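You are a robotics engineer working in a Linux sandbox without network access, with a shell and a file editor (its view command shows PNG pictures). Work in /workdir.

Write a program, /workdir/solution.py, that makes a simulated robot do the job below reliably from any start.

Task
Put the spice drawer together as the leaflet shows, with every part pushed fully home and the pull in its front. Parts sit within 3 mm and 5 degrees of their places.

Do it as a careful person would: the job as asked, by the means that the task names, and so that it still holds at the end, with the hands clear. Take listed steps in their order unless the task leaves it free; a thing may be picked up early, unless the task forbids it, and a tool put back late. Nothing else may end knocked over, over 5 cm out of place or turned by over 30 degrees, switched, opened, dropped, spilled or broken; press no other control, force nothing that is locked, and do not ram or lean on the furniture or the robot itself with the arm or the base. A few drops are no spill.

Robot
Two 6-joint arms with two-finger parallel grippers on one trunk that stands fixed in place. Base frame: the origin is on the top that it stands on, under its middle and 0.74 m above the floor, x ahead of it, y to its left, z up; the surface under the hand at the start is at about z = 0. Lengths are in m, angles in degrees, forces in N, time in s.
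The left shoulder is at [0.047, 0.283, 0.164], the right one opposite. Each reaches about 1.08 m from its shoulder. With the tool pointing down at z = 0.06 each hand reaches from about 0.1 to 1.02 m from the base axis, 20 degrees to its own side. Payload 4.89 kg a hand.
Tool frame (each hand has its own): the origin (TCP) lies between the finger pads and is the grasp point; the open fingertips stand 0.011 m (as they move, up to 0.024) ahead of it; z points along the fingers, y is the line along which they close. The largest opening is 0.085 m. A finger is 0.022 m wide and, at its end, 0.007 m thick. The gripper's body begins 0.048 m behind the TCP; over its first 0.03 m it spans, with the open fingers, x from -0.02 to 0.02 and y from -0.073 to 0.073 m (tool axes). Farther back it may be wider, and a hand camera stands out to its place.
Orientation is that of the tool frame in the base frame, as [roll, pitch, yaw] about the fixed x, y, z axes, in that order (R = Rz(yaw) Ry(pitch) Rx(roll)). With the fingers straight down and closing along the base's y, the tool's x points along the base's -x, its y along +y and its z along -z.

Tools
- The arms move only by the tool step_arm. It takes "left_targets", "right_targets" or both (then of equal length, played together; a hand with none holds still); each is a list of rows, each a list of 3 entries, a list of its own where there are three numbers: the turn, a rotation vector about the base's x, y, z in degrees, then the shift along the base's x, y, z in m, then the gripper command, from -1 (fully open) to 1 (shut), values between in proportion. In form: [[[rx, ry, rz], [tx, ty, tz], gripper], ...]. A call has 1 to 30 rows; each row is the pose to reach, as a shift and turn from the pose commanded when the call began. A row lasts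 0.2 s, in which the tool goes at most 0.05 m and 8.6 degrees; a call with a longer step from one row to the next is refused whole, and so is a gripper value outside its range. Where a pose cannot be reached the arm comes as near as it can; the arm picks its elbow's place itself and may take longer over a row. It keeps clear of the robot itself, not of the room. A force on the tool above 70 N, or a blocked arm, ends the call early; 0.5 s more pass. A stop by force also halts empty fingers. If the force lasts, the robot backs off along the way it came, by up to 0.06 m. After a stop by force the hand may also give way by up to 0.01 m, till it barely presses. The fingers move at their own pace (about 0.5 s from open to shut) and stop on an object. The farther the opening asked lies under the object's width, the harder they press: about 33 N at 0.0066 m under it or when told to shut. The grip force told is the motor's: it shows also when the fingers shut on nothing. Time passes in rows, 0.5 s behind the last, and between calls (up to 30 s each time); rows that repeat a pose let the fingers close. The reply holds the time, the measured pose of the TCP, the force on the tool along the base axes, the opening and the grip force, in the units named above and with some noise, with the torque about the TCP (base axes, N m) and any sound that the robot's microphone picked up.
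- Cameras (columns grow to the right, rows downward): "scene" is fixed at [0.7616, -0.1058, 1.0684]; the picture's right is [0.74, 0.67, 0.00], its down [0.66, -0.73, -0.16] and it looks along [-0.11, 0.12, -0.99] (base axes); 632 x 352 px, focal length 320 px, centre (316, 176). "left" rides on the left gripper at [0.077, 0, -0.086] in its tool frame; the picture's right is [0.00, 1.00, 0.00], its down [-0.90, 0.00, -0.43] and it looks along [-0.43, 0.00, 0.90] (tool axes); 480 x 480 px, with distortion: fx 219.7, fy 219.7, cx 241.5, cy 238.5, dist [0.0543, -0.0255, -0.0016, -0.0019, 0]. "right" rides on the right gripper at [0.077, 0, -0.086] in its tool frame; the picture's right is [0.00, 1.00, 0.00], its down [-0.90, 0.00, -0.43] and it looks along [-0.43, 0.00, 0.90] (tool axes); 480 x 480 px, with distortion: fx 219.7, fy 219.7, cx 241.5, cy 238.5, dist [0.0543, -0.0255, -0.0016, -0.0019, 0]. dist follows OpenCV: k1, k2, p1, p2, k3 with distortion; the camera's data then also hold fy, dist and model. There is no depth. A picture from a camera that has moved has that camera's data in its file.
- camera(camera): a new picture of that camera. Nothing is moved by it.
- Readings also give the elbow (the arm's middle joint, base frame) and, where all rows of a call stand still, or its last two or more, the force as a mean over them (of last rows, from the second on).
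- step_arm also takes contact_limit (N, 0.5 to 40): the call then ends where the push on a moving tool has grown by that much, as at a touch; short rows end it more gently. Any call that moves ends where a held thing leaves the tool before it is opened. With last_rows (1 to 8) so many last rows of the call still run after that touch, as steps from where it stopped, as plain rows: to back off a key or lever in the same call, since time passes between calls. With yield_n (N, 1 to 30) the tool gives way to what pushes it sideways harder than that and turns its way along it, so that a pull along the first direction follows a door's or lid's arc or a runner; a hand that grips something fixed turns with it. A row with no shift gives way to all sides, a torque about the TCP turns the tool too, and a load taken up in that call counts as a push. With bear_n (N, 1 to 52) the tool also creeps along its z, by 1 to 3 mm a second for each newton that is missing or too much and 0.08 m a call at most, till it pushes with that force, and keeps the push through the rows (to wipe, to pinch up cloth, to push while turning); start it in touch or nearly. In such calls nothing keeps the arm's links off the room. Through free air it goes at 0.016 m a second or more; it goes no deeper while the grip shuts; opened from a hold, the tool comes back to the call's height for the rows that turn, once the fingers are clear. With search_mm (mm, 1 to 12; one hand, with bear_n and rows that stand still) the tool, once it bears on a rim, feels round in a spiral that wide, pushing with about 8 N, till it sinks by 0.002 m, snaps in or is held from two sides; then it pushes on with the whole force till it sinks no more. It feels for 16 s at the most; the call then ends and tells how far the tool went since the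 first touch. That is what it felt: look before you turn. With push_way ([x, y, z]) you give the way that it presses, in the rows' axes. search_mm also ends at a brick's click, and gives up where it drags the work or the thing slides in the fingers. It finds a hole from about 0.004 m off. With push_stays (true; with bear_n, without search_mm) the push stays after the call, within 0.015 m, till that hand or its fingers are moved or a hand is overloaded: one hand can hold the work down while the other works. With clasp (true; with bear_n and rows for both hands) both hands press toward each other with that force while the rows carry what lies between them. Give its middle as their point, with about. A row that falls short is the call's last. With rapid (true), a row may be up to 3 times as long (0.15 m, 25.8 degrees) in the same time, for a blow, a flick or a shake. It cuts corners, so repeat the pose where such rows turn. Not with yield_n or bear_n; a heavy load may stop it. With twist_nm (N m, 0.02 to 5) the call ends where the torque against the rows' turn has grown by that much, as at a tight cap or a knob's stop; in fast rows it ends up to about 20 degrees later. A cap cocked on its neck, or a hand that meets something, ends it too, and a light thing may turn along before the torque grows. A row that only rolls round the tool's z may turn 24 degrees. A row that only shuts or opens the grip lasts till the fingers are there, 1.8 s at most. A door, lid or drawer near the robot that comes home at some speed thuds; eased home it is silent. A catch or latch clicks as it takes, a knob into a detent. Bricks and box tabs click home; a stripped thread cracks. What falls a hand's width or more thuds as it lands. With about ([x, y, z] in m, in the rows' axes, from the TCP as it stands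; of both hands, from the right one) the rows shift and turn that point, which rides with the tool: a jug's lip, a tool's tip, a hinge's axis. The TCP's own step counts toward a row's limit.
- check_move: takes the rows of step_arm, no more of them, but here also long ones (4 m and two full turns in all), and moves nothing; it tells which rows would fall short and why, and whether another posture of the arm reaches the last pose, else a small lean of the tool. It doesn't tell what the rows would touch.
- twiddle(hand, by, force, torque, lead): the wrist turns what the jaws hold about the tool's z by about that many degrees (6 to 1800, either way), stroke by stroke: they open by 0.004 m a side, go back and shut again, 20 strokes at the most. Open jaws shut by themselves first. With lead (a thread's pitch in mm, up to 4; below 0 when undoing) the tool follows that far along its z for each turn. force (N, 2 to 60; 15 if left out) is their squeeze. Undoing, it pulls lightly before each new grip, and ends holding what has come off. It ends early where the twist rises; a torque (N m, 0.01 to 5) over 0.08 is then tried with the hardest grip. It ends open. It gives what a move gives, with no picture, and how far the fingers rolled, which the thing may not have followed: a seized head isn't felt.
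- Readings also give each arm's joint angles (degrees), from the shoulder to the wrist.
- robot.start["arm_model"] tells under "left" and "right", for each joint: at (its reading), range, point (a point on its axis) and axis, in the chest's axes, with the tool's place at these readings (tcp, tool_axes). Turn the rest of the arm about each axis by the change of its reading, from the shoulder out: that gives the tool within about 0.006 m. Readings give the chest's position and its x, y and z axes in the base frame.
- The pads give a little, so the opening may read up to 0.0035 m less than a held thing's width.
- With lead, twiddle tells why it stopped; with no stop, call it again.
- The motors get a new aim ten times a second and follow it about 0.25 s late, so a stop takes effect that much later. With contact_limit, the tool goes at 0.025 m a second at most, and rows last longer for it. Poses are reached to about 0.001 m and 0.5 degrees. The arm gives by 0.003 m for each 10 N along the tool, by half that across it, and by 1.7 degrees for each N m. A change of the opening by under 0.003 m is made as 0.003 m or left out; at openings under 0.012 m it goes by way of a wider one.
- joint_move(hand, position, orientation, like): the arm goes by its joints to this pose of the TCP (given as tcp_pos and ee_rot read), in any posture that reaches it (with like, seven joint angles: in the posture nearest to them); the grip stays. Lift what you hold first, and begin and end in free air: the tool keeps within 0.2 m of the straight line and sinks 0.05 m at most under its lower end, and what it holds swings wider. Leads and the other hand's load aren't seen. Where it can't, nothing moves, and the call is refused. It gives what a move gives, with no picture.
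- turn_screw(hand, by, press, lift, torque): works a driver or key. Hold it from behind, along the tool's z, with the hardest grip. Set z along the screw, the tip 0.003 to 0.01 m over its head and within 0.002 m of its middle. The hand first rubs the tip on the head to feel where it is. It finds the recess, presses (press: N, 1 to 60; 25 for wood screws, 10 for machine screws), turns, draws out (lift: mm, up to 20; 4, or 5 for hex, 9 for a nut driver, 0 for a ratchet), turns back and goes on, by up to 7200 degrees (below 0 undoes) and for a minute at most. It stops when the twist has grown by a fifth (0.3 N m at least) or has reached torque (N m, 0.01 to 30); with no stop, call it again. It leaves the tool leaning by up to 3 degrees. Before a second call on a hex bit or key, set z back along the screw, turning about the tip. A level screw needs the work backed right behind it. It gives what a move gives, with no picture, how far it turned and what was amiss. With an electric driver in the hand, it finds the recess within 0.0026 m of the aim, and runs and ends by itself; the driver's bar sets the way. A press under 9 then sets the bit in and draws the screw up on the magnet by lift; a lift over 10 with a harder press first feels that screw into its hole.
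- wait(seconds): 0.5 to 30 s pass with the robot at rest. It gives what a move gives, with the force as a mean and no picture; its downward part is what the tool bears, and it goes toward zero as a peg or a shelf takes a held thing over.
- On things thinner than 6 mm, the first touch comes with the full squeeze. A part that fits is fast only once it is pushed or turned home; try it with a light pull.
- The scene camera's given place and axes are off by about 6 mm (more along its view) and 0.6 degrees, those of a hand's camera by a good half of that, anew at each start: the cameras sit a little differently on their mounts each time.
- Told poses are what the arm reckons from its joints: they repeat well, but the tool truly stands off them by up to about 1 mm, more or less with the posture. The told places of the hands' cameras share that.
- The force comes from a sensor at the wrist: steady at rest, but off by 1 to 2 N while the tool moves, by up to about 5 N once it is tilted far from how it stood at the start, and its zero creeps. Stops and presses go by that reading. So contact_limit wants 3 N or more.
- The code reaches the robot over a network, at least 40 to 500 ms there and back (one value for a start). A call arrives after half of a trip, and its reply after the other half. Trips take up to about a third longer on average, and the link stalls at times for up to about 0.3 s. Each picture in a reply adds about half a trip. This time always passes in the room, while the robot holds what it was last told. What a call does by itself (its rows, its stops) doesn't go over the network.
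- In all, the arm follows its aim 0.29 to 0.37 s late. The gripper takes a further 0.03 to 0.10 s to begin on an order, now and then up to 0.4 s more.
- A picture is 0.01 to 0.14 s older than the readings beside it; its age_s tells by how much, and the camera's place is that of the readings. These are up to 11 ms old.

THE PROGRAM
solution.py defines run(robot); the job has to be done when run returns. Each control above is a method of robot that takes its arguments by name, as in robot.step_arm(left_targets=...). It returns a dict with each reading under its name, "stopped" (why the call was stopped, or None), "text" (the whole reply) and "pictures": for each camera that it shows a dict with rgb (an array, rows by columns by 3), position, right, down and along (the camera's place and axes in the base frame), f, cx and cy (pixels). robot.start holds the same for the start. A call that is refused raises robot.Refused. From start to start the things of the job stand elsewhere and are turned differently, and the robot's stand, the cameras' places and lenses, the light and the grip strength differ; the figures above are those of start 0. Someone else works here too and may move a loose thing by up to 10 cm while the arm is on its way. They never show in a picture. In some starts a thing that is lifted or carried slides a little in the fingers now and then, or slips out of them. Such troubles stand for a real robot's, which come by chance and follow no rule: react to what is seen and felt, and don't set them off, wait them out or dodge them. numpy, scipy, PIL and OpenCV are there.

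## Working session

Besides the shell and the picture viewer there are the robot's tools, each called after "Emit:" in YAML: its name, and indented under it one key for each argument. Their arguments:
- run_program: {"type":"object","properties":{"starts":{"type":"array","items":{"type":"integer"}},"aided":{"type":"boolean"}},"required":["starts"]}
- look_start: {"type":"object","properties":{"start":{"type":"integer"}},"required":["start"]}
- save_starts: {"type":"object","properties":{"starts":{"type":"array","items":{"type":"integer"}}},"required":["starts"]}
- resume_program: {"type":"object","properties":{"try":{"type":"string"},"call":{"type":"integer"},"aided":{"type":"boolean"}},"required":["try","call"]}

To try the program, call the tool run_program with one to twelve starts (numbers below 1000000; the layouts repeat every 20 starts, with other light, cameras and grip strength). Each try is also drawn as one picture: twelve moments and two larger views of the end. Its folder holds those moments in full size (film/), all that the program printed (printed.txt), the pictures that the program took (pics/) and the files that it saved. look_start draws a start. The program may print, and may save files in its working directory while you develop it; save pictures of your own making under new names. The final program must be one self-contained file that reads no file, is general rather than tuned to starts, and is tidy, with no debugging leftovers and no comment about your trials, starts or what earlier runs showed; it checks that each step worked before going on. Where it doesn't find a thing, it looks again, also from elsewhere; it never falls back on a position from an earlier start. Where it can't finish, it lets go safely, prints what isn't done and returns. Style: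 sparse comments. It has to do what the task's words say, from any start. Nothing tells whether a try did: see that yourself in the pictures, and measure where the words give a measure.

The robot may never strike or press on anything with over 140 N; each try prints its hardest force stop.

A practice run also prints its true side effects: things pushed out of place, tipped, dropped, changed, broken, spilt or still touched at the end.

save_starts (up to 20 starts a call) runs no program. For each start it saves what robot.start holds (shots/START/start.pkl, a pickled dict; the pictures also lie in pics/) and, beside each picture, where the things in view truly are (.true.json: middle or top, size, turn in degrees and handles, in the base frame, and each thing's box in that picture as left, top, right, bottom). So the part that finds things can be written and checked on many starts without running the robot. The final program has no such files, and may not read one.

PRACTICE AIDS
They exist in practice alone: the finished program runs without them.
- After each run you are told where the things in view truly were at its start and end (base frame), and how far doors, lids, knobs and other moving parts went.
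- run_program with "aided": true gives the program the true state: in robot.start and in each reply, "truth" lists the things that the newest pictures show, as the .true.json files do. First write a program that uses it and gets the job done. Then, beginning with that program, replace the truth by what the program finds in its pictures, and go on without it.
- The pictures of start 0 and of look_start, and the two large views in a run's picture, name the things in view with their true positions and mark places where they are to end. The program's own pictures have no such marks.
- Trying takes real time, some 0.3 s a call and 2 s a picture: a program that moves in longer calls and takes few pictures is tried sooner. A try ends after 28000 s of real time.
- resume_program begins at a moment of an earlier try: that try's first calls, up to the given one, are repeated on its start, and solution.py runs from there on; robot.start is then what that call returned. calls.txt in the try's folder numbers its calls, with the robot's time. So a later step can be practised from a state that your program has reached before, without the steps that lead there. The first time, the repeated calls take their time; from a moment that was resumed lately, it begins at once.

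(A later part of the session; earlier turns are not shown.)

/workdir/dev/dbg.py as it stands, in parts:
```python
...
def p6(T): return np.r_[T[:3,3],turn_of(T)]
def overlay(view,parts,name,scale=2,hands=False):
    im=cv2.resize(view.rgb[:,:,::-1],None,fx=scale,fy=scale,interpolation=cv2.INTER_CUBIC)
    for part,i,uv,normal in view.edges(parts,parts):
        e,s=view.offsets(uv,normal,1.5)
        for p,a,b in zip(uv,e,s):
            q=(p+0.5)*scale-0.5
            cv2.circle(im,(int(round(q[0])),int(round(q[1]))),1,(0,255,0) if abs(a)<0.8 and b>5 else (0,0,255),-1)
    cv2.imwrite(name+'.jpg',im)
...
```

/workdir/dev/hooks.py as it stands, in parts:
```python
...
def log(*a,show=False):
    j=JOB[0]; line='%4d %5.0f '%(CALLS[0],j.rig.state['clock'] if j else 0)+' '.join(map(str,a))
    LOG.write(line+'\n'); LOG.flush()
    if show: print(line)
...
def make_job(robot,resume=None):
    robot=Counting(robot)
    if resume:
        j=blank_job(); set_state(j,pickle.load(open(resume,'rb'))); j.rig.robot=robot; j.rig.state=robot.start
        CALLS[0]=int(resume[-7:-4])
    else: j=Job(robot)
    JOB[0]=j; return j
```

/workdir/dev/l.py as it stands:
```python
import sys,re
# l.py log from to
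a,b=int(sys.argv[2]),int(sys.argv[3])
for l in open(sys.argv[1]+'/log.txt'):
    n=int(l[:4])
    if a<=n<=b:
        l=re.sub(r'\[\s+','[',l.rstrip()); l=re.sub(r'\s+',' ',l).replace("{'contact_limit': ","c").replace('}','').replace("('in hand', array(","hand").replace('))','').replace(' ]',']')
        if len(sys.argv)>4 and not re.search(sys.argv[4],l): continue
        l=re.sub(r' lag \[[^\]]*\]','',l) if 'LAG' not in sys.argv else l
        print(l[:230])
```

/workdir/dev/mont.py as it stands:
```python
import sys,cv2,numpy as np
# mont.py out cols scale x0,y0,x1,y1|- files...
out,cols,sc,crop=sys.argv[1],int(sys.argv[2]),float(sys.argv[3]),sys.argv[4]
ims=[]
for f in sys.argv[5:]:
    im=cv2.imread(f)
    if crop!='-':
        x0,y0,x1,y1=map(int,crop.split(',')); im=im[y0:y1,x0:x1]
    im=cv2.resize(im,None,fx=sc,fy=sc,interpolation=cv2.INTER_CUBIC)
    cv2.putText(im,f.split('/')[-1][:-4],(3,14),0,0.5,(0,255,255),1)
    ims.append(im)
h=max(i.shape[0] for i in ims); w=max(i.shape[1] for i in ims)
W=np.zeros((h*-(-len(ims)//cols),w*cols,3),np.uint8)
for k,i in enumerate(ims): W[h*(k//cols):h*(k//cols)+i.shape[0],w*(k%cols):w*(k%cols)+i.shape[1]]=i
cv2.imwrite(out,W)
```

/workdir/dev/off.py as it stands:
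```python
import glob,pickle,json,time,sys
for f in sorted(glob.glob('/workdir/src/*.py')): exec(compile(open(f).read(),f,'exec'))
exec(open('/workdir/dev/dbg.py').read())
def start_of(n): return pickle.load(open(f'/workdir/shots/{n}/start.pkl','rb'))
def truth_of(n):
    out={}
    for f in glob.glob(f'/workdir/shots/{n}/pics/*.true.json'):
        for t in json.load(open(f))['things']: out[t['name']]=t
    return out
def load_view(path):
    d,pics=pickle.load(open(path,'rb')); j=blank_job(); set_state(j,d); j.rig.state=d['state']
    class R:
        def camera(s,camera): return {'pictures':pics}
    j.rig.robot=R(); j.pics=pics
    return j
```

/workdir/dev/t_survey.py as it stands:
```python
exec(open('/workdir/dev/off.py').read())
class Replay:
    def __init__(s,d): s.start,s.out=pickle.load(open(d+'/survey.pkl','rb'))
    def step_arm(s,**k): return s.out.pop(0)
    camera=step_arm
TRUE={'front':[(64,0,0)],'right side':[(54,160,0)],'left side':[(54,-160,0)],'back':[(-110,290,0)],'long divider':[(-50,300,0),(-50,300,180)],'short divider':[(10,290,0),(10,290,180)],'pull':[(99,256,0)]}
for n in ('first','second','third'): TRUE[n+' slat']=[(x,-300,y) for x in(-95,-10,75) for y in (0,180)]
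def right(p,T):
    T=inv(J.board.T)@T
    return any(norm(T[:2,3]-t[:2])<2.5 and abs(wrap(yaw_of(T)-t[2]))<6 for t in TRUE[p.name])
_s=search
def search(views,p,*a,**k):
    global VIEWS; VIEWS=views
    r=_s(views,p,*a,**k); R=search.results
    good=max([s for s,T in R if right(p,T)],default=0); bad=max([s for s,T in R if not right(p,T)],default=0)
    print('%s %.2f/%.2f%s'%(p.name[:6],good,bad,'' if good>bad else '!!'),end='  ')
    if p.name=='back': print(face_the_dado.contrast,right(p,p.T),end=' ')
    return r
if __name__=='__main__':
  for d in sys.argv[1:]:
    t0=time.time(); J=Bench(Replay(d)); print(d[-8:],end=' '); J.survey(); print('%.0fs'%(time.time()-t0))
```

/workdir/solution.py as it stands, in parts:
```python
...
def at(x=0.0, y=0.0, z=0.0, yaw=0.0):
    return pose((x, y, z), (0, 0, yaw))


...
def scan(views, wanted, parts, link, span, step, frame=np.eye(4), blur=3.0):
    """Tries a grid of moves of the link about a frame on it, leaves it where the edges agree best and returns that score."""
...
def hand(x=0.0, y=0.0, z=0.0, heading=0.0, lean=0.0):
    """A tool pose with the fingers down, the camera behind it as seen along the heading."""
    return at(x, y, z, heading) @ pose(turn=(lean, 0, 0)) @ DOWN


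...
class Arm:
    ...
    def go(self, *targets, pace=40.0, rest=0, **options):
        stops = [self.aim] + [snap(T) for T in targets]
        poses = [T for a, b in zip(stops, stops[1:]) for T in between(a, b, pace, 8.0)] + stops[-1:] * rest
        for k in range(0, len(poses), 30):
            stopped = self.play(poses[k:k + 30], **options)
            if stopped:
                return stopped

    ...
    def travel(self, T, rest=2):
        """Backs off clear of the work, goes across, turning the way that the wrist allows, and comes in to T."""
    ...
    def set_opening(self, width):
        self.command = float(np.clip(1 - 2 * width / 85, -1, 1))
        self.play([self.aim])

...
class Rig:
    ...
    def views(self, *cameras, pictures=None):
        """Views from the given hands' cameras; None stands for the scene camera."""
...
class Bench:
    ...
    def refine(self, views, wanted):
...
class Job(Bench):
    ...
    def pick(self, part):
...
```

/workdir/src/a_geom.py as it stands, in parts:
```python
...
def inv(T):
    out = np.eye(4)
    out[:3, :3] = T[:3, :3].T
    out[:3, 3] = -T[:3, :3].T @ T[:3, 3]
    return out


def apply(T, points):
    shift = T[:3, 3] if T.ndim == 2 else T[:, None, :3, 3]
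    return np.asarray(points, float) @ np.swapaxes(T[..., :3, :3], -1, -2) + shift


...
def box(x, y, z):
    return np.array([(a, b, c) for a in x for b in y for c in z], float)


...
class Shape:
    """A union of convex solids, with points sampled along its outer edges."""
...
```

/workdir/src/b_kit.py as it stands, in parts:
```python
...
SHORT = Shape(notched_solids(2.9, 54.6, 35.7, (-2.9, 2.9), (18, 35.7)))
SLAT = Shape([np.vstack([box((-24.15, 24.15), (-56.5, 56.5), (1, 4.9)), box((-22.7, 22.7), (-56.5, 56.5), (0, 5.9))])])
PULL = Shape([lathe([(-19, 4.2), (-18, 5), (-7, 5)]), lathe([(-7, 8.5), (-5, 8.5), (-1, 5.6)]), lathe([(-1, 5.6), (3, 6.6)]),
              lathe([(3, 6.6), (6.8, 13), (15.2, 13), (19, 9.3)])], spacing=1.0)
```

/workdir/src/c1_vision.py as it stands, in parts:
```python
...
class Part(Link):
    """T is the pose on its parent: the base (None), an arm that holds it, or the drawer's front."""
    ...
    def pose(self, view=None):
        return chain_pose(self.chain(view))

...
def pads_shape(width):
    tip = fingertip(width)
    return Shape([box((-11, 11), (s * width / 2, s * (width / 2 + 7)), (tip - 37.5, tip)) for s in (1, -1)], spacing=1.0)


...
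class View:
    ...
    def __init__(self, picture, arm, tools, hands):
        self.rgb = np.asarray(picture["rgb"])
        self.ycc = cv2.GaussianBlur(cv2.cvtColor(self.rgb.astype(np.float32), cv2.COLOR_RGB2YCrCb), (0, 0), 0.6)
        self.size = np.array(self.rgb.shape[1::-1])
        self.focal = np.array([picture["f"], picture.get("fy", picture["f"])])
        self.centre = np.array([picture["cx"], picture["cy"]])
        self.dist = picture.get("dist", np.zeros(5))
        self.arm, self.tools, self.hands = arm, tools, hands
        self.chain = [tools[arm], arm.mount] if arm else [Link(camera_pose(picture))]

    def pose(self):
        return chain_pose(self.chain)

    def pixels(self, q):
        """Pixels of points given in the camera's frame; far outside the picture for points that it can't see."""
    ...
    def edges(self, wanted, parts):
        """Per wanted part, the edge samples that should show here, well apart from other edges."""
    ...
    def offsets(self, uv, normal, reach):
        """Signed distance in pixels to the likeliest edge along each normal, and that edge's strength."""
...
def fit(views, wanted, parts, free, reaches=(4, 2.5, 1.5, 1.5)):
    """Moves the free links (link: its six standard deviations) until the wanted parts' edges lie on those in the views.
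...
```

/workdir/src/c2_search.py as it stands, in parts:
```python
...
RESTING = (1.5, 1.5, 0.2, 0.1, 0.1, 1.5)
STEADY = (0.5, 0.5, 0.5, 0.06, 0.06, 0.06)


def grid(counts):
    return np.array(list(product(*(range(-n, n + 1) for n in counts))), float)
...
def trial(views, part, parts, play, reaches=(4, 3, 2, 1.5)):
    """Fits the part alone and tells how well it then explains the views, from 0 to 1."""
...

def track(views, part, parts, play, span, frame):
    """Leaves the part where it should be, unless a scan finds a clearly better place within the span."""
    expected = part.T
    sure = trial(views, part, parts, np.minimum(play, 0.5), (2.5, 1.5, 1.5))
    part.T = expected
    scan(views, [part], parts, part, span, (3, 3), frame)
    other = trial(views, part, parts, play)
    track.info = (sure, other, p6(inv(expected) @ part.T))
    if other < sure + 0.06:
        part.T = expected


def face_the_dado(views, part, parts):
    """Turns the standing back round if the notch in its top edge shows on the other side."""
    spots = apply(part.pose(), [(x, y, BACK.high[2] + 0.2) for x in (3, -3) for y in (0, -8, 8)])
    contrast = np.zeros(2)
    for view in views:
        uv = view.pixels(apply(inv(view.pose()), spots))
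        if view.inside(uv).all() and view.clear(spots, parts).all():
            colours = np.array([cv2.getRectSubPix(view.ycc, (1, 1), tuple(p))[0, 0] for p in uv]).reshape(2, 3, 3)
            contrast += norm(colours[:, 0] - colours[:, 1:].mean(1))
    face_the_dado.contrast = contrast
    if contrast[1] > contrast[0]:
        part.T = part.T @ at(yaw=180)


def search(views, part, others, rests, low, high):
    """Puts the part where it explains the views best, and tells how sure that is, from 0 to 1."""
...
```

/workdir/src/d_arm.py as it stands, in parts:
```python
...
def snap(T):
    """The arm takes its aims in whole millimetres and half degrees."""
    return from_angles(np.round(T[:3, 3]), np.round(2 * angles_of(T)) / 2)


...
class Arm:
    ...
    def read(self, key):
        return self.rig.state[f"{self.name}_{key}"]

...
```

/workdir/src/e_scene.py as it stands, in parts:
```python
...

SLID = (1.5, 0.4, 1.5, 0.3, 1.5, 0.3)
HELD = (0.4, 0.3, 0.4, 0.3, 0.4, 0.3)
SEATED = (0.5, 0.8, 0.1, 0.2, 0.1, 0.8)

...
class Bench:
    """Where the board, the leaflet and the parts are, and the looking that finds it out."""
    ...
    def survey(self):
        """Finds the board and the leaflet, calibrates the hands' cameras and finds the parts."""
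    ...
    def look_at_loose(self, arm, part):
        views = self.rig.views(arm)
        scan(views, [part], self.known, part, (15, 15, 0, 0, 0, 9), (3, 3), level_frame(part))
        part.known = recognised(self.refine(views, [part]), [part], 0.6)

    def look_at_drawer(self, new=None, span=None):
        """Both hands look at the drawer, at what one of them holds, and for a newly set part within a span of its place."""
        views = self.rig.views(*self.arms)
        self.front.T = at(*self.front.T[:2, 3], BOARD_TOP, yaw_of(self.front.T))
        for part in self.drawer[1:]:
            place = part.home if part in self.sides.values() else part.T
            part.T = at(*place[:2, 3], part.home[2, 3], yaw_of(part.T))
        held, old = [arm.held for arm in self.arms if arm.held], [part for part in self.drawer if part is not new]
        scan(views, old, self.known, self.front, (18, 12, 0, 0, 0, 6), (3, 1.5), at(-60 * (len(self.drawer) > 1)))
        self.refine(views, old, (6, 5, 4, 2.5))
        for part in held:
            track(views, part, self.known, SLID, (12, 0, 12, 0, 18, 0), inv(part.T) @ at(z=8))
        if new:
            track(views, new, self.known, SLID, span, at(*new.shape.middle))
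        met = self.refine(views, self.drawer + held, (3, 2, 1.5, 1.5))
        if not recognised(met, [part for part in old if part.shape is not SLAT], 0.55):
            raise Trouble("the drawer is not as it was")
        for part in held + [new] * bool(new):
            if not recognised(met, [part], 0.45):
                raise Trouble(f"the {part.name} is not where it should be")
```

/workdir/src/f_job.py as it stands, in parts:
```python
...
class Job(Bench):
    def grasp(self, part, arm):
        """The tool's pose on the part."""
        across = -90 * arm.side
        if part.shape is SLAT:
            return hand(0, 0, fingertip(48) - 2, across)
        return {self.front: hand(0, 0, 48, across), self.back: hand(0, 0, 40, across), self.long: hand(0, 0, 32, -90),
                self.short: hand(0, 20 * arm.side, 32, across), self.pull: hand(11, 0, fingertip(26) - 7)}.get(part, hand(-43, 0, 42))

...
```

View /tmp/m.png

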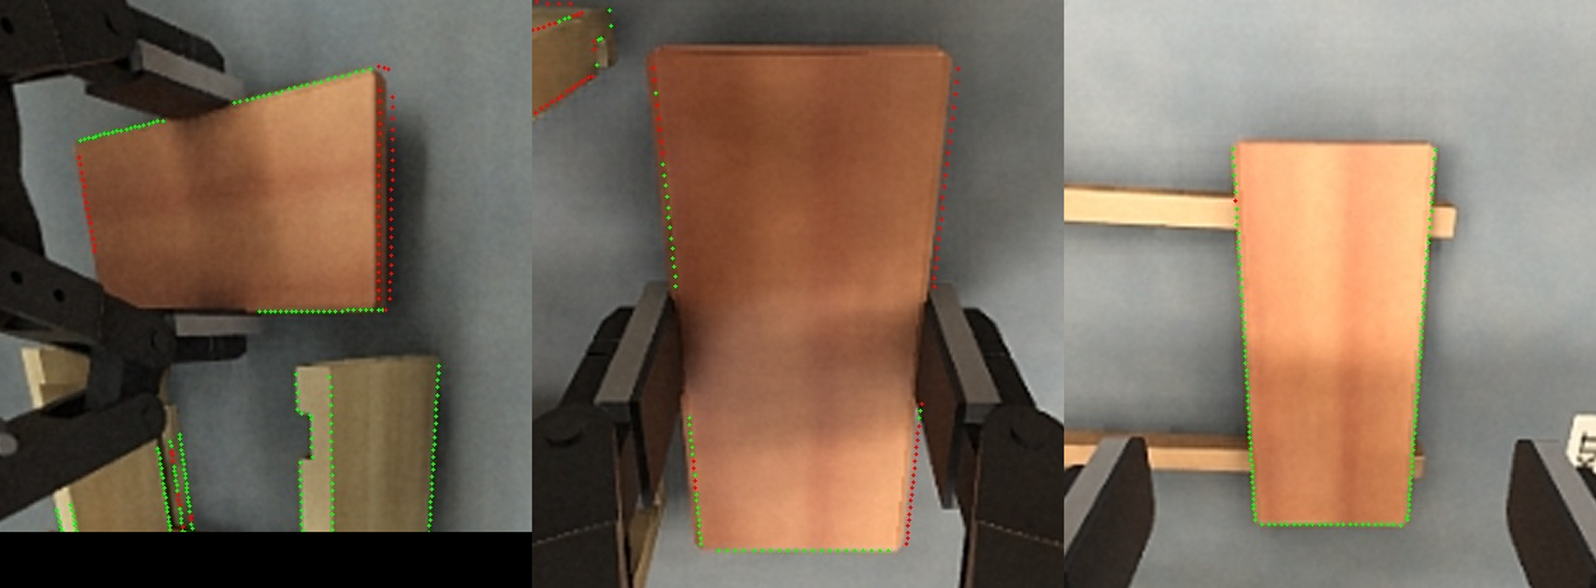

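```bash
cd /workdir && grep -o '"name": "cedar[^}]*' shots/2/pics/000_scene.true.json | head -1 | cut -c1-300; python3 -c "
import json
for t in json.load(open('shots/2/pics/000_scene.true.json'))['things']: print(t['name'],t.get('size'))"
cat > dev/e7.py <<'E'
def run(robot):
    j=make_job(robot,'/workdir/runs/015_start2/s018.pkl')
    for a in j.arms: a.aim=a.pose; a.command=-1.0
    p=j.slats[0]; j.pick(p); a=p.parent; h=a.other
    a.travel(hand(500,-20,150,90))
    for k,T in enumerate([hand(60,70,40,0,-45),hand(75,60,-10,0,-75),hand(90,75,20,-25,-60)]):
        T=at(500,-20,150)@T@at(y=0); h.go(T@at(z=-40)); h.go(T,rest=3,contact_limit=4)
        vs=j.rig.views(*j.arms); j.refine(vs,[p])
E
cat src/*.py dev/dbg.py dev/hooks.py dev/e7.py > solution.py
```

```text
"name": "cedar bottom slat", "centre": [0.455, -0.305, 0.021], "size": [0.113, 0.048, 0.006], "yaw": 93.0, "tilt": 0, "foot_top_z": [0.018, 0.024], "box": [182, 125, 231, 146]
left drawer side [0.01, 0.174, 0.052]
right drawer side [0.01, 0.174, 0.052]
cedar bottom slat [0.113, 0.048, 0.006]
cedar bottom slat [0.113, 0.048, 0.006]
cedar bottom slat [0.113, 0.048, 0.006]
ash drawer back [0.112, 0.01, 0.052]
long cherry divider [0.152, 0.006, 0.036]
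short cherry divider [0.109, 0.006, 0.036]
turned beech pull [0.026, 0.026, 0.038]
walnut drawer front [0.14, 0.018, 0.058]
spice drawer kit board [0.86, 0.34, 0.021]
spice drawer leaflet [0.42, 0.193, 0.265]
```

```bash
cd /workdir && cat > dev/e7.py <<'E'
def run(robot):
    j=make_job(robot,'/workdir/runs/015_start2/s018.pkl')
    for a in j.arms: a.aim=a.pose; a.command=-1.0
    p=j.slats[0]; j.pick(p); a=p.parent; h=a.other
    a.travel(hand(500,-20,200,90)); h.set_opening(0)
    for k,T in enumerate([hand(590,10,181,0,-70),hand(585,15,160,0,-80)]):
        if k==0: h.go(T@at(z=-90))
        h.go(T,rest=3,pace=10,contact_limit=4)
        vs=j.rig.views(*j.arms); scan(vs[:1],[p],[p],vs[0].tools[h],(6,6,6,0,0,0),(2,1)); j.refine(vs,[p])
E
cat src/*.py dev/dbg.py dev/hooks.py dev/e7.py > solution.py
```

```text
(no output)
```

Emit:
run_program:
  starts: [2]
  aided: true

```text
start 2: the program ran to its end; ended at 33 s after 17 calls; force stops 0; side effects: drawer slat is still touched; picture: runs/016_start2/film.png
truly, at the start (base frame, m): left drawer side middle [0.521, -0.165, 0.035], turned 90.0 degrees; right drawer side middle [0.521, 0.155, 0.035], turned 90.0 degrees; cedar bottom slat middle [0.455, -0.305, 0.021], turned 93.0 degrees; cedar bottom slat middle [0.54, -0.305, 0.021], turned 88.0 degrees; cedar bottom slat middle [0.625, -0.305, 0.021], turned 92.0 degrees; ash drawer back middle [0.44, 0.285, 0.035], turned 90.0 degrees; long cherry divider middle [0.5, 0.295, 0.027], turned 90.0 degrees; short cherry divider middle [0.56, 0.285, 0.027], turned 90.0 degrees; turned beech pull middle [0.649, 0.251, 0.022], turned 90.0 degrees; walnut drawer front middle [0.614, -0.005, 0.038], turned 90.0 degrees; spice drawer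 kit board middle [0.55, -0.005, 0.011], turned 90.0 degrees; spice drawer leaflet middle [0.203, -0.023, 0.133], turned 90.0 degrees
truly, at the end (base frame, m): left drawer side middle [0.521, -0.165, 0.035], turned 90.0 degrees; right drawer side middle [0.521, 0.155, 0.035], turned 90.0 degrees; cedar bottom slat middle [0.455, -0.305, 0.021], turned 93.0 degrees; cedar bottom slat middle [0.5, -0.021, 0.183], turned -90.0 degrees; cedar bottom slat middle [0.625, -0.305, 0.021], turned 92.0 degrees; ash drawer back middle [0.44, 0.285, 0.035], turned 90.0 degrees; long cherry divider middle [0.5, 0.295, 0.027], turned 90.0 degrees; short cherry divider middle [0.56, 0.285, 0.027], turned 90.0 degrees; turned beech pull middle [0.649, 0.251, 0.022], turned 91.0 degrees; walnut drawer front middle [0.614, -0.005, 0.038], turned 90.0 degrees; spice drawer kit board middle [0.55, -0.005, 0.011], turned 90.0 degrees; spice drawer leaflet middle [0.203, -0.023, 0.133], turned 90.0 degrees
```

```bash
cd /workdir && python3 dev/l.py runs/016_start2 0 99 'look|hand'; ls runs/016_start2/pics | tr '\n' ' '; python3 - <<'E'
import cv2,numpy as np,pickle
ims=[]
for n in (2,3):
    d,p=pickle.load(open(f'runs/016_start2/v{n:03d}.pkl','rb'))
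    ims.append(np.hstack([cv2.resize(np.array(p['left']['rgb'])[:200,120:380,::-1],None,fx=3,fy=3,interpolation=cv2.INTER_CUBIC),cv2.resize(cv2.imread(f'runs/016_start2/v{n:03d}_left.jpg')[:400,240:760],None,fx=1.5,fy=1.5)]))
cv2.imwrite('/tmp/m.png',np.vstack(ims))
E
```

```text
 22 7 look 1 first slat 0.99/135
 32 30 look 2 first slat 0.66/217
 32 30 first slat hand[-0.86, -0.83, 0.41, -0.35, 0.61, -0.28]
 35 33 look 3 first slat 0.80/239
 35 33 first slat hand[-0.77, -1.21, 0.49, -0.51, 0.51, -0.28]
000_left.json 000_left.png 000_right.json 000_right.png 000_scene.json 000_scene.png 005_right.json 005_right.png 017_left.json 017_left.png 018_right.json 018_right.png 020_left.json 020_left.png 021_right.json 021_right.png 
```

View /tmp/m.png

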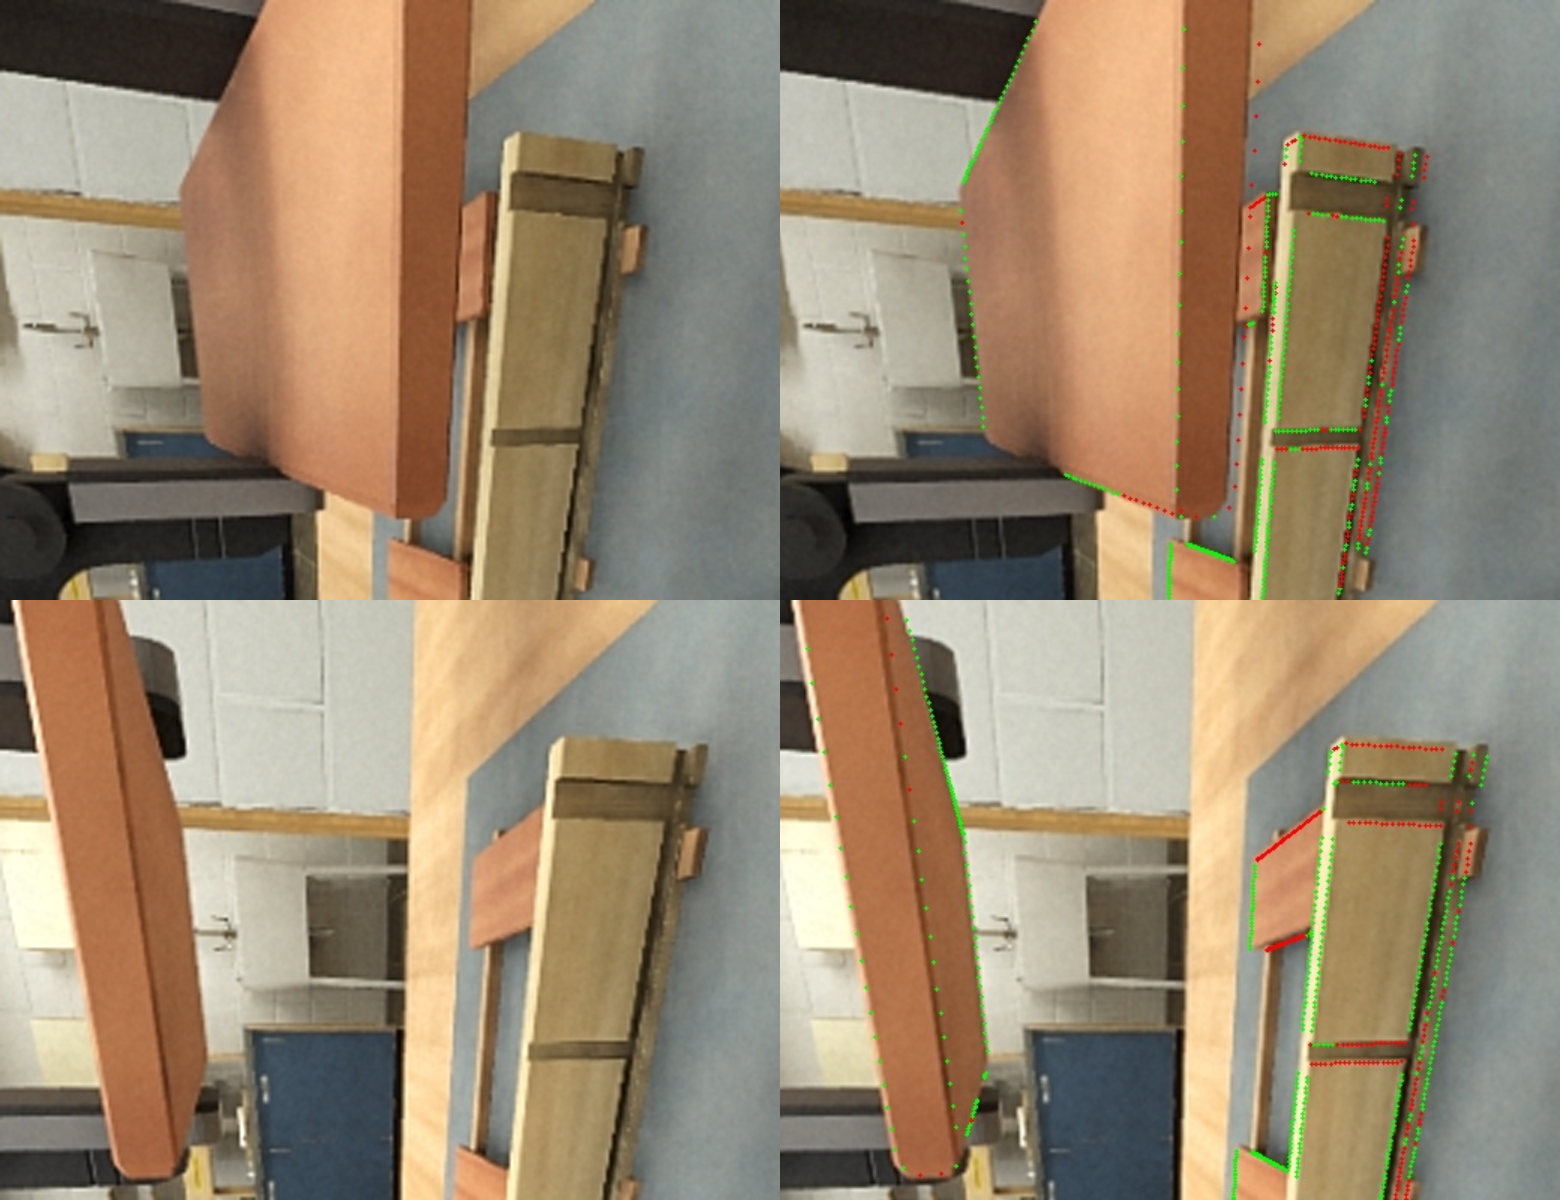

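```bash
cd /workdir && python3 - <<'E'
p='src/b_kit.py'; s=open(p).read()
a=s.index("SLAT = Shape"); b=s.index("PULL = Shape")
s=s[:a]+"""SLAT = Shape([np.vstack([box((-24.1, 24.1), (-56.5, 56.5), (1, 4.9)), box((-23.35, 23.35), (-56.5, 56.5), (0.5, 5.4)),
                         box((-22.6, 22.6), (-56, 56), (0, 5.9))])])
"""+s[b:]
open(p,'w').write(s)
E
cat > dev/t_held.py <<'E'
exec(open('/workdir/dev/off.py').read())
run=sys.argv[1]
for group in sys.argv[2:]:
    T0=None; ns=[int(n) for n in group.split(',')]
    j=load_view(f'{run}/v{ns[1]:03d}.pkl'); a=[a for a in j.arms if a.held][0]; T0=a.held.T; name=a.held.name
    j=load_view(f'{run}/v{ns[0]:03d}.pkl'); p=[p for p in j.parts if p.name==name][0]; a=j.arms[a.side<0]
    j.look_at_loose(a,p); new=inv(a.error)@p.T; print('pick',p6(inv(j.board.T)@p.T))
    d,_=pickle.load(open(f'{run}/v{ns[0]+1:03d}.pkl','rb'))
    line=[l for l in open(run+'/log.txt') if 'look %d '%ns[0] in l][0]; call=int(line[:4])
    import re
    l=[l for l in open(run+'/log.txt') if int(l[:4])==call+3][0]; pos=np.array(re.search(r'at \[([^\]]*)\]',l).group(1).split(),float)
    G=snap(new@j.grasp(p,a)); G[:3,3]=pos; T0=inv(G)@new
    for n in ns[1:]:
        j=load_view(f'{run}/v{int(n):03d}.pkl'); a=[a for a in j.arms if a.held][0]; p=a.held
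        p.T=T0; t0=time.time()
        try: j.look_at_drawer()
        except Trouble as e: print(e)
        print(n,p.name,'%.2f %.2f'%track.info[:2],track.info[2],'->',p6(p.T@inv(T0)),'err',apply(a.error,a.pose[:3,3])-a.pose[:3,3],'%.1fs'%(time.time()-t0))
E
python3 dev/t_held.py runs/015_start2 18,19,20,21,22,23 27,28,29,30 32,33,34,35 39,40
```

```text
pick [  -9.64 -300.61   17.84   -0.04    0.12  177.92]
19 first slat 0.59 0.67 [ 0.22  0.03  1.17 -0.65  0.19 -0.23] -> [-0.17 -0.45 -0.97 -0.36  0.38  0.37] err [-0.83 -2.65  0.02] 0.5s
20 first slat 0.68 0.71 [ 0.19  0.03  1.07 -0.48  0.2  -0.31] -> [-0.22 -0.3  -0.28  0.03  0.04  0.29] err [-1.08 -2.33  0.07] 0.5s
21 first slat 0.63 0.69 [ 0.13  0.09  1.04 -0.55  0.14 -0.25] -> [-0.21 -0.34 -0.3  -0.05 -0.03  0.27] err [-0.84 -3.04  0.24] 0.5s
22 first slat 0.55 0.70 [ 0.52  0.77 -1.35  1.51  0.14 -0.12] -> [-0.31 -0.73  1.28 -0.24 -1.41  0.2 ] err [-0.86 -2.08  0.16] 0.5s
23 first slat 0.45 0.53 [ 0.48  0.9  -1.38  1.26  0.04 -0.07] -> [-0.49 -0.68  1.36 -0.09 -1.22  0.24] err [-0.82 -2.21  0.43] 0.4s
pick [ -94.72 -300.49   17.74    0.15   -0.09 -177.03]
28 second slat 0.63 0.68 [ 0.77  0.97 -1.75  1.23  0.06 -0.17] -> [-0.48 -0.17  0.11 -0.06  0.12 -0.04] err [-1.03 -2.8   0.46] 0.5s
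29 second slat 0.58 0.68 [ 0.66  1.12 -2.26  1.68  0.01 -0.25] -> [-0.57 -0.73  2.23  0.   -1.62  0.3 ] err [-1.42 -1.96  0.88] 0.5s
30 second slat 0.58 0.55 [ 0.33  1.27 -2.84  2.06 -0.02 -0.14] -> [-0.38 -0.17  0.14 -0.    0.16  0.03] err [-0.85 -2.44  0.92] 0.5s
pick [  75.27 -300.52   17.81    0.03   -0.13 -178.12]
33 third slat 0.53 0.50 [ 0.39  0.33 -0.84  1.08  0.06 -0.03] -> [ 0.08 -0.26  0.09 -0.01 -0.48 -0.13] err [-1.03 -2.7   0.72] 0.6s
34 third slat 0.54 0.65 [0.16 1.51 0.42 0.02 0.12 0.11] -> [-1.56 -0.4  -0.36 -0.24 -0.01 -0.13] err [-1.01 -2.47  0.46] 0.6s
35 third slat 0.43 0.55 [ 0.41  1.72 -2.27  2.9   0.04 -0.02] -> [-0.8  -0.55  2.33 -0.09 -2.88  0.12] err [-1.07 -2.07  0.61] 0.5s
pick [-109.98  289.5     9.1     0.01   -0.     -0.07]
40 back 0.63 0.75 [-0.21 -0.14  0.51 -0.61 -0.25  0.24] -> [ 0.27 -0.41 -0.45 -0.27 -0.61 -0.27] err [0.93 0.05 0.43] 0.7s
```

```bash
cd /workdir && cat > dev/t_res.py <<'E'
exec(open('/workdir/dev/off.py').read())
def residuals(views,p,parts):
    for v in views:
        for part,i,uv,nrm in v.edges([p],parts):
            e,s=v.offsets(uv,nrm,2.5); P=part.shape.points[i]; W=np.abs(part.shape.ways[i]).argmax(1)
            c=v.pixels(apply(inv(v.pose())@part.pose(v),part.shape.middle)); out=np.sign(((uv-c)*nrm).sum(1))
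            key=[(int(w),)+tuple(np.delete(np.round(q,1),w).tolist()) for q,w in zip(P,W)]
            for k in sorted(set(key)):
                m=np.array([a==k for a in key])
                if m.sum()>5:
                    o=np.argsort(P[m][:,k[0]]); ee=(e*out)[m][o]
                    print('  ',v.arm.name,k,m.sum(),np.array([np.median(x) for x in np.array_split(ee,4)]),'str %.0f'%np.median(s[m]))
if __name__=='__main__':
  for n in sys.argv[2:]:
    j=load_view(f'{sys.argv[1]}/v{int(n):03d}.pkl'); a=[a for a in j.arms if a.held][0]; p=a.held
    views=j.rig.views(*j.arms)
    scan(views, j.drawer, j.known, j.front, (18, 12, 0, 0, 0, 6), (3, 1.5), at(-60)); j.refine(views,j.drawer,(6,5,4,2.5))
    print(n,[p6(inv(a.pose)@views[0].tools[a].T) for a in j.arms]); residuals(views,p,j.known)
    m=j.refine(views,j.drawer+[p],(3,2,1.5,1.5)); print(m[p],[p6(inv(a.pose)@views[0].tools[a].T) for a in j.arms]); residuals(views,p,j.known)
    for v in views: overlay(v,j.known,f'/tmp/h{n}_{v.arm.name}',3)
E
python3 dev/t_res.py runs/015_start2 33;  python3 - <<'E'
import cv2,numpy as np
a=cv2.imread('/tmp/h33_left.jpg')[100:700,360:860]; b=cv2.imread('/tmp/h33_right.jpg')[440:1100,300:960]
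a=cv2.copyMakeBorder(a,0,60,0,0,0)
cv2.imwrite('/tmp/m.png',np.hstack([a,b]))
E
```

```text
33 [array([-0.1 ,  0.46, -0.59, -0.03,  0.  ,  0.01]), array([ 2.45,  0.96, -0.53, -0.2 ,  0.04, -0.04])]
   left (0, -56.0, 5.9) 15 [ 0.09  0.04 -0.04 -0.14] str 15
   left (0, 56.5, 0.5) 23 [-2.47 -2.26 -1.88 -1.59] str 38
   left (1, -24.1, 4.9) 42 [-1.26 -1.11 -0.75 -0.47] str 19
   left (1, 24.1, 1.0) 22 [0.61 0.68 0.75 0.56] str 24
   right (0, -56.5, 0.5) 23 [-0.07 -0.32 -0.35 -0.54] str 19
   right (0, 56.0, 5.9) 21 [2.37 2.26 2.24 2.28] str 21
   right (1, -24.1, 4.9) 42 [ 2.5  -2.72 -1.6  -1.39] str 22
   right (1, 24.1, 4.9) 42 [1.07 0.74 2.54 0.18] str 10
(np.float64(0.5736703801770806), np.float64(240.0)) [array([ 0.04,  0.55, -1.06, -0.03, -0.  , -0.01]), array([ 2.81,  0.84, -0.75, -0.17,  0.03, -0.01])]
   left (0, -56.0, 5.9) 15 [ 0.14  0.04 -0.06 -0.1 ] str 15
   left (0, 56.5, 0.5) 23 [-1.68 -1.46 -1.17 -0.99] str 38
   left (1, -24.1, 4.9) 42 [-0.06 -0.05 -0.02  0.1 ] str 17
   left (1, 24.1, 1.0) 22 [-0.01  0.1   0.2   0.11] str 24
   right (0, -56.5, 0.5) 23 [ 0.06 -0.04  0.   -0.06] str 20
   right (0, 56.0, 5.9) 21 [1.84 1.69 1.58 1.6 ] str 21
   right (1, -24.1, 4.9) 43 [-2.02 -1.87 -1.47 -1.36] str 22
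   right (1, 24.1, 4.9) 42 [0.13 0.21 2.23 0.05] str 10
```

View /tmp/m.png

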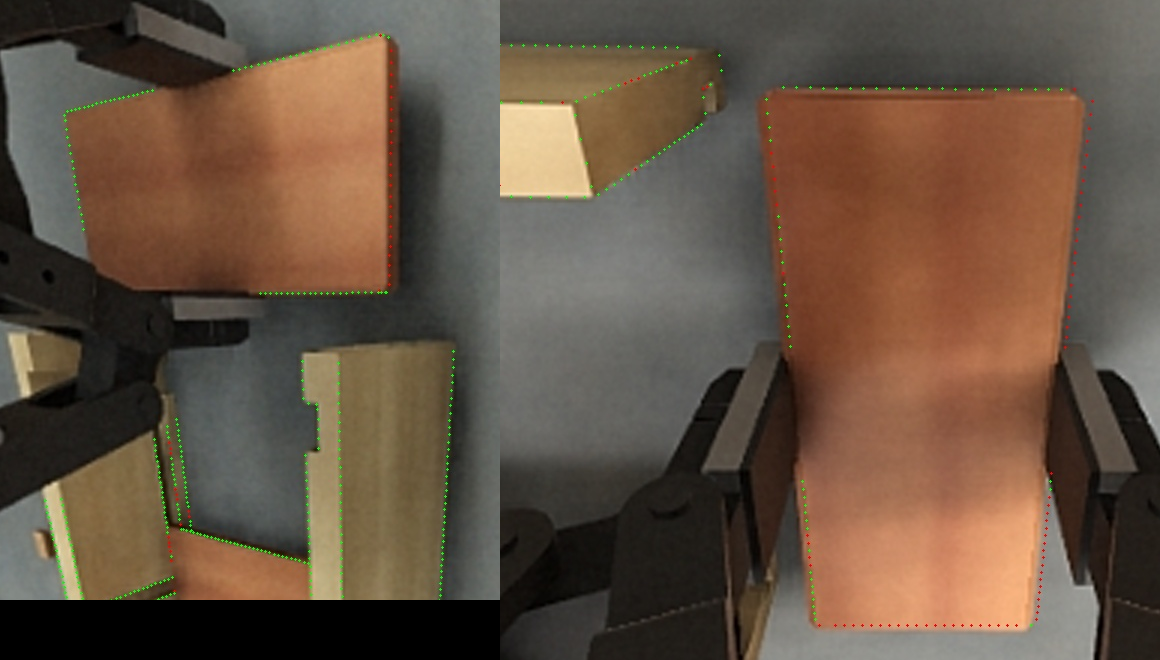

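```bash
cd /workdir && python3 - <<'E'
p='src/b_kit.py'; s=open(p).read()
a=s.index("SLAT = Shape"); b=s.index("PULL = Shape")
s=s[:a]+"""SLAT = Shape([np.vstack([box((-24.1, 24.1), (-56.3, 56.3), (1, 4.9)), box((-22.7, 22.7), (-56.3, 56.3), (0.1, 5.8))])])
"""+s[b:]
open(p,'w').write(s)
E
cat > dev/t_pads.py <<'E'
exec(open('/workdir/dev/t_survey.py').read().split("if __name__")[0])
def search(*a,**k): return 0
_t=Bench.tour
def tour(s):
    global VS; VS=_t(s); return VS
Bench.tour=tour
for d in sys.argv[1:]:
    J=Bench(Replay(d)); J.survey()
    for a in J.arms:
        pads=Part('pads',pads_shape(85.2)); pads.parent=a
        vs=[v for v in VS if v.arm is a]
        for v in vs: v.hands={}
        m=fit(vs,[pads],[pads],{pads:(1,1,1,.1,.1,.1)},(4,3,2,1.5))
        print(d[-7:],a.name,'%.2f'%m[pads][0],p6(pads.T),'mount',p6(inv(a.told_mount)@a.mount.T))
        overlay(vs[1],[pads],f'/tmp/p_{a.name}',3)
E
python3 dev/t_pads.py runs/014_start2[4-8] runs/014_start3?; python3 dev/mont.py /tmp/m.png 2 0.8 250,780,1200,1150 /tmp/p_left.jpg /tmp/p_right.jpg
```

```text
start24 left 0.44 [ 0.43 -0.5   0.47  0.    0.   -0.11] mount [ 1.49 -2.13  0.84  0.06 -0.15  0.18]
start24 right 0.33 [-0.   -0.68  0.38  0.09  0.   -0.1 ] mount [ 1.6   3.22  7.32 -0.16  0.35 -0.34]
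start25 left 0.27 [ 0.37  0.17 -0.27 -0.18  0.02  0.05] mount [ 0.42  1.61 -0.29  0.27  0.03  0.33]
start25 right 0.24 [-0.67  0.13 -0.03 -0.05 -0.01  0.02] mount [ 1.69 -2.57 -2.92 -0.5   0.07 -0.31]
start26 left 0.45 [-0.12  0.41  0.04  0.04  0.03  0.06] mount [-0.15 -2.43 -0.13 -0.21  0.05 -0.22]
start26 right 0.14 [ 0.15  0.08  0.04  0.    0.01 -0.  ] mount [ 3.1   0.08 -5.34 -0.06 -0.03 -0.18]
start27 left 0.56 [ 0.12  0.09  0.19  0.04 -0.04 -0.  ] mount [-3.   -2.19 -6.42  0.11 -0.11  0.21]
start27 right 0.52 [ 0.21 -0.07  0.28  0.    0.   -0.03] mount [-1.02  2.69 -1.17  0.2   0.    0.55]
start28 left 0.43 [-0.46  0.25 -0.24  0.02  0.08 -0.04] mount [-0.07  1.64 -7.62  0.04  0.34  0.01]
start28 right 0.24 [ 0.17  0.14  0.14 -0.15  0.02  0.1 ] mount [ 0.69 -1.52 -1.1  -0.55 -0.29  0.05]
start30 left 0.62 [-0.41 -0.3   0.37  0.16  0.09 -0.04] mount [ 0.38 -0.55  5.49 -0.08  0.47  0.1 ]
start30 right 0.34 [ 0.4  -0.07 -0.52  0.1   0.    0.05] mount [ 0.69  1.47 -1.5  -0.18 -0.14 -0.08]
start32 left 0.47 [ 0.09  0.62  0.32 -0.09 -0.    0.09] mount [ 1.37 -1.82  0.78 -0.17  0.1   0.24]
start32 right 0.38 [ 0.35  0.61 -0.04  0.   -0.05  0.03] mount [ 0.81  3.19  0.36  0.23 -0.02  0.19]
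start37 left 0.48 [-0.21 -0.2  -0.06 -0.03  0.05 -0.01] mount [ 2.67  2.09 -1.23  0.04 -0.36 -0.29]
start37 right 0.14 [ 0.31 -0.36  0.13 -0.01  0.01 -0.01] mount [ 4.14 -0.26 -3.09  0.05  0.03 -0.  ]
```

View /tmp/m.png

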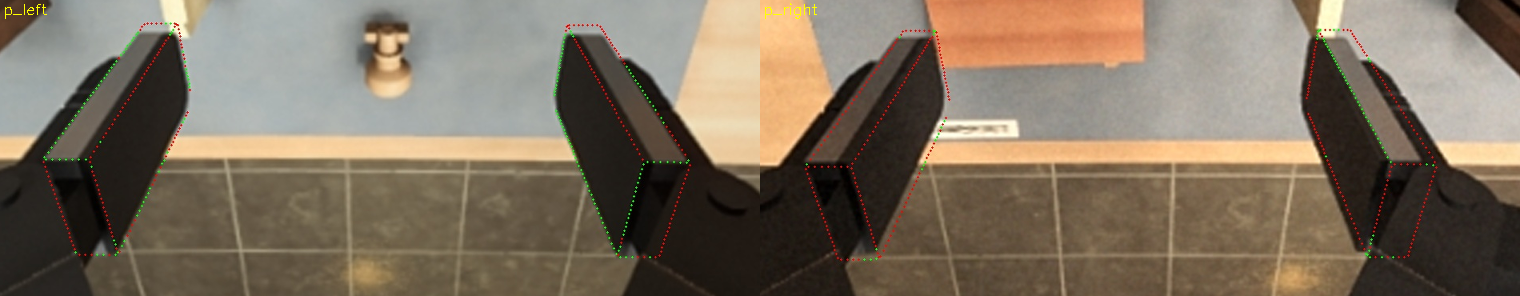

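```bash
cd /workdir && python3 - <<'E'
p='src/c2_search.py'; s=open(p).read()
a=s.index("def track("); b=s.index("def face_the_dado")
s=s[:a]+'''def track(views, part, parts, spans, frame):
    """Scans for the part within a narrow and a wide span of its place; what the wide one finds has to be clearly better."""
    expected, results = part.T, []
    for span, play, bonus in zip(spans, (HELD, SLID), (0.12, 0)):
        part.T = expected
        scan(views, [part], parts, part, span, (2.5, 2.5), frame)
        results.append((trial(views, part, parts, play, (2.5, 1.5, 1.5)) + bonus, part.T))
    track.info = (results[0][0]-.12, results[1][0], p6(inv(expected) @ part.T))
    part.T = max(results, key=lambda result: result[0])[1]


'''+s[b:]
s=s.replace("STEADY = (0.5, 0.5, 0.5, 0.06, 0.06, 0.06)\n","STEADY = (0.5, 0.5, 0.5, 0.06, 0.06, 0.06)\nHELD = (0.4, 0.4, 0.4, 0.3, 0.3, 0.3)\nSLID = (1.5, 0.4, 1.5, 0.3, 1.5, 0.3)\n")
open(p,'w').write(s)
p='src/e_scene.py'; s=open(p).read()
s=s.replace("SLID = (1.5, 0.4, 1.5, 0.3, 1.5, 0.3)\nHELD = (0.4, 0.3, 0.4, 0.3, 0.4, 0.3)\n","")
s=s.replace("track(views, part, self.known, SLID, (12, 0, 12, 0, 18, 0), inv(part.T) @ at(z=8))","track(views, part, self.known, [(1, 1, 0, 0, 0, 0), (10, 1, 10, 0, 15, 0)], inv(part.T) @ at(z=8))")
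s=s.replace("track(views, new, self.known, SLID, span, at(*new.shape.middle))","track(views, new, self.known, [(1, 1, 0, 0, 0, 0), span], at(*new.shape.middle))")
open(p,'w').write(s)
E
python3 dev/t_held.py runs/015_start2 18,19,20,21,22,23 27,28,29,30 32,33,34,35 39,40 | cut -c1-150 > /tmp/a.txt
sed -i 's/cv2.COLOR_RGB2YCrCb), (0, 0), 0.6)/cv2.COLOR_RGB2YCrCb) * np.float32([1, 2, 2]), (0, 0), 0.6)/' src/c1_vision.py
python3 dev/t_held.py runs/015_start2 18,19,20,21,22,23 27,28,29,30 32,33,34,35 39,40 | cut -c1-150 > /tmp/b.txt; sed -E 's/\] ->/] ->/; s/([0-9]) \[[^]]*\] ->/\1 ->/' /tmp/a.txt /tmp/b.txt | grep -v pick | tr -s ' '
```

```text
19 first slat 0.71 0.83 -> [-1.01 -1.57 -0.45 -0.32 0.49 0.33] err [-1.25 -2.56 0.31] 0.5s
20 first slat 0.86 0.85 -> [-0.88 -1.61 -0.6 -0.38 0.41 0.39] err [-1.53 -2.04 0.1 ] 0.5s
21 first slat 0.74 0.83 -> [-1.06 -1.52 -0.48 -0.22 0.46 0.36] err [-1.22 -2.66 0.14] 0.5s
22 first slat 0.80 0.83 -> [-0.79 -1.56 -0.51 -0.28 0.45 0.36] err [-1.31 -2.04 0.03] 0.5s
23 first slat 0.66 0.71 -> [-0.85 -1.52 -0.49 0.07 0.6 0.41] err [-1.11 -2.05 0.31] 0.5s
28 second slat 0.68 0.78 -> [-1.66 -1.28 0.34 -0.09 0.7 -0.19] err [-1.43 -2.32 0.62] 0.6s
29 second slat 0.72 0.82 -> [-1.83 -1.3 -0.07 0.03 0.32 -0.1 ] err [-1.42 -1.92 0.94] 0.6s
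30 second slat 0.63 0.78 -> [-1.33 -1.32 0.07 0.02 0.89 -0.1 ] err [-1.09 -2.03 0.7 ] 0.6s
33 third slat 0.81 0.74 -> [-1.92 -1.43 -0.29 -0.23 0.14 -0.24] err [-1.32 -2.35 1.08] 0.6s
34 third slat 0.81 0.82 -> [-1.18 -1.49 -0.54 -0.21 -0.12 -0.17] err [-1.39 -2.04 0.55] 0.6s
35 third slat 0.76 0.71 -> [-1.37 -1.4 -0.57 0.05 -0.09 -0.15] err [-1.13 -1.9 0.59] 0.6s
40 back 0.72 0.75 -> [ 0.29 -0.73 -0.01 -0.37 -0.25 0.11] err [0.92 0.05 0.42] 0.8s
19 first slat 0.78 0.85 -> [-1.02 -1.65 -0.46 -0.4 0.47 0.4 ] err [-1.24 -2.52 0.3 ] 0.5s
20 first slat 0.80 0.85 -> [-0.98 -1.62 -0.5 -0.4 0.45 0.4 ] err [-1.53 -2.08 0.09] 0.5s
21 first slat 0.78 0.84 -> [-1.07 -1.59 -0.5 -0.29 0.51 0.39] err [-1.2 -2.64 0.1 ] 0.5s
22 first slat 0.77 0.85 -> [-0.92 -1.53 -0.27 -0.29 0.38 0.41] err [-1.32 -2.12 0.08] 0.5s
23 first slat 0.75 0.75 -> [-0.83 -1.55 -0.47 0.04 0.61 0.4 ] err [-1.16 -2.04 0.28] 0.5s
28 second slat 0.71 0.81 -> [-1.61 -1.3 0.33 -0.08 0.7 -0.16] err [-1.44 -2.34 0.33] 0.6s
29 second slat 0.72 0.83 -> [-1.86 -1.33 -0.01 -0.02 0.31 -0.1 ] err [-1.42 -1.97 0.98] 0.6s
30 second slat 0.71 0.81 -> [-1.74 -1.32 -0.03 0.04 0.54 -0.05] err [-1.17 -2.06 0.79] 0.6s
33 third slat 0.82 0.78 -> [-1.85 -1.45 -0.24 -0.24 0.11 -0.22] err [-1.35 -2.32 1.02] 0.6s
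34 third slat 0.73 0.74 -> [-1.38 -1.5 -0.39 -0.31 -0.05 -0.15] err [-1.12 -2.18 0.56] 0.6s
35 third slat 0.80 0.75 -> [-1.29 -1.41 -0.49 0.04 -0.12 -0.13] err [-1.14 -1.93 0.58] 0.6s
40 back 0.73 0.76 -> [ 0.27 -0.71 0.01 -0.44 -0.25 0.07] err [0.9 0.04 0.41] 0.8s
```

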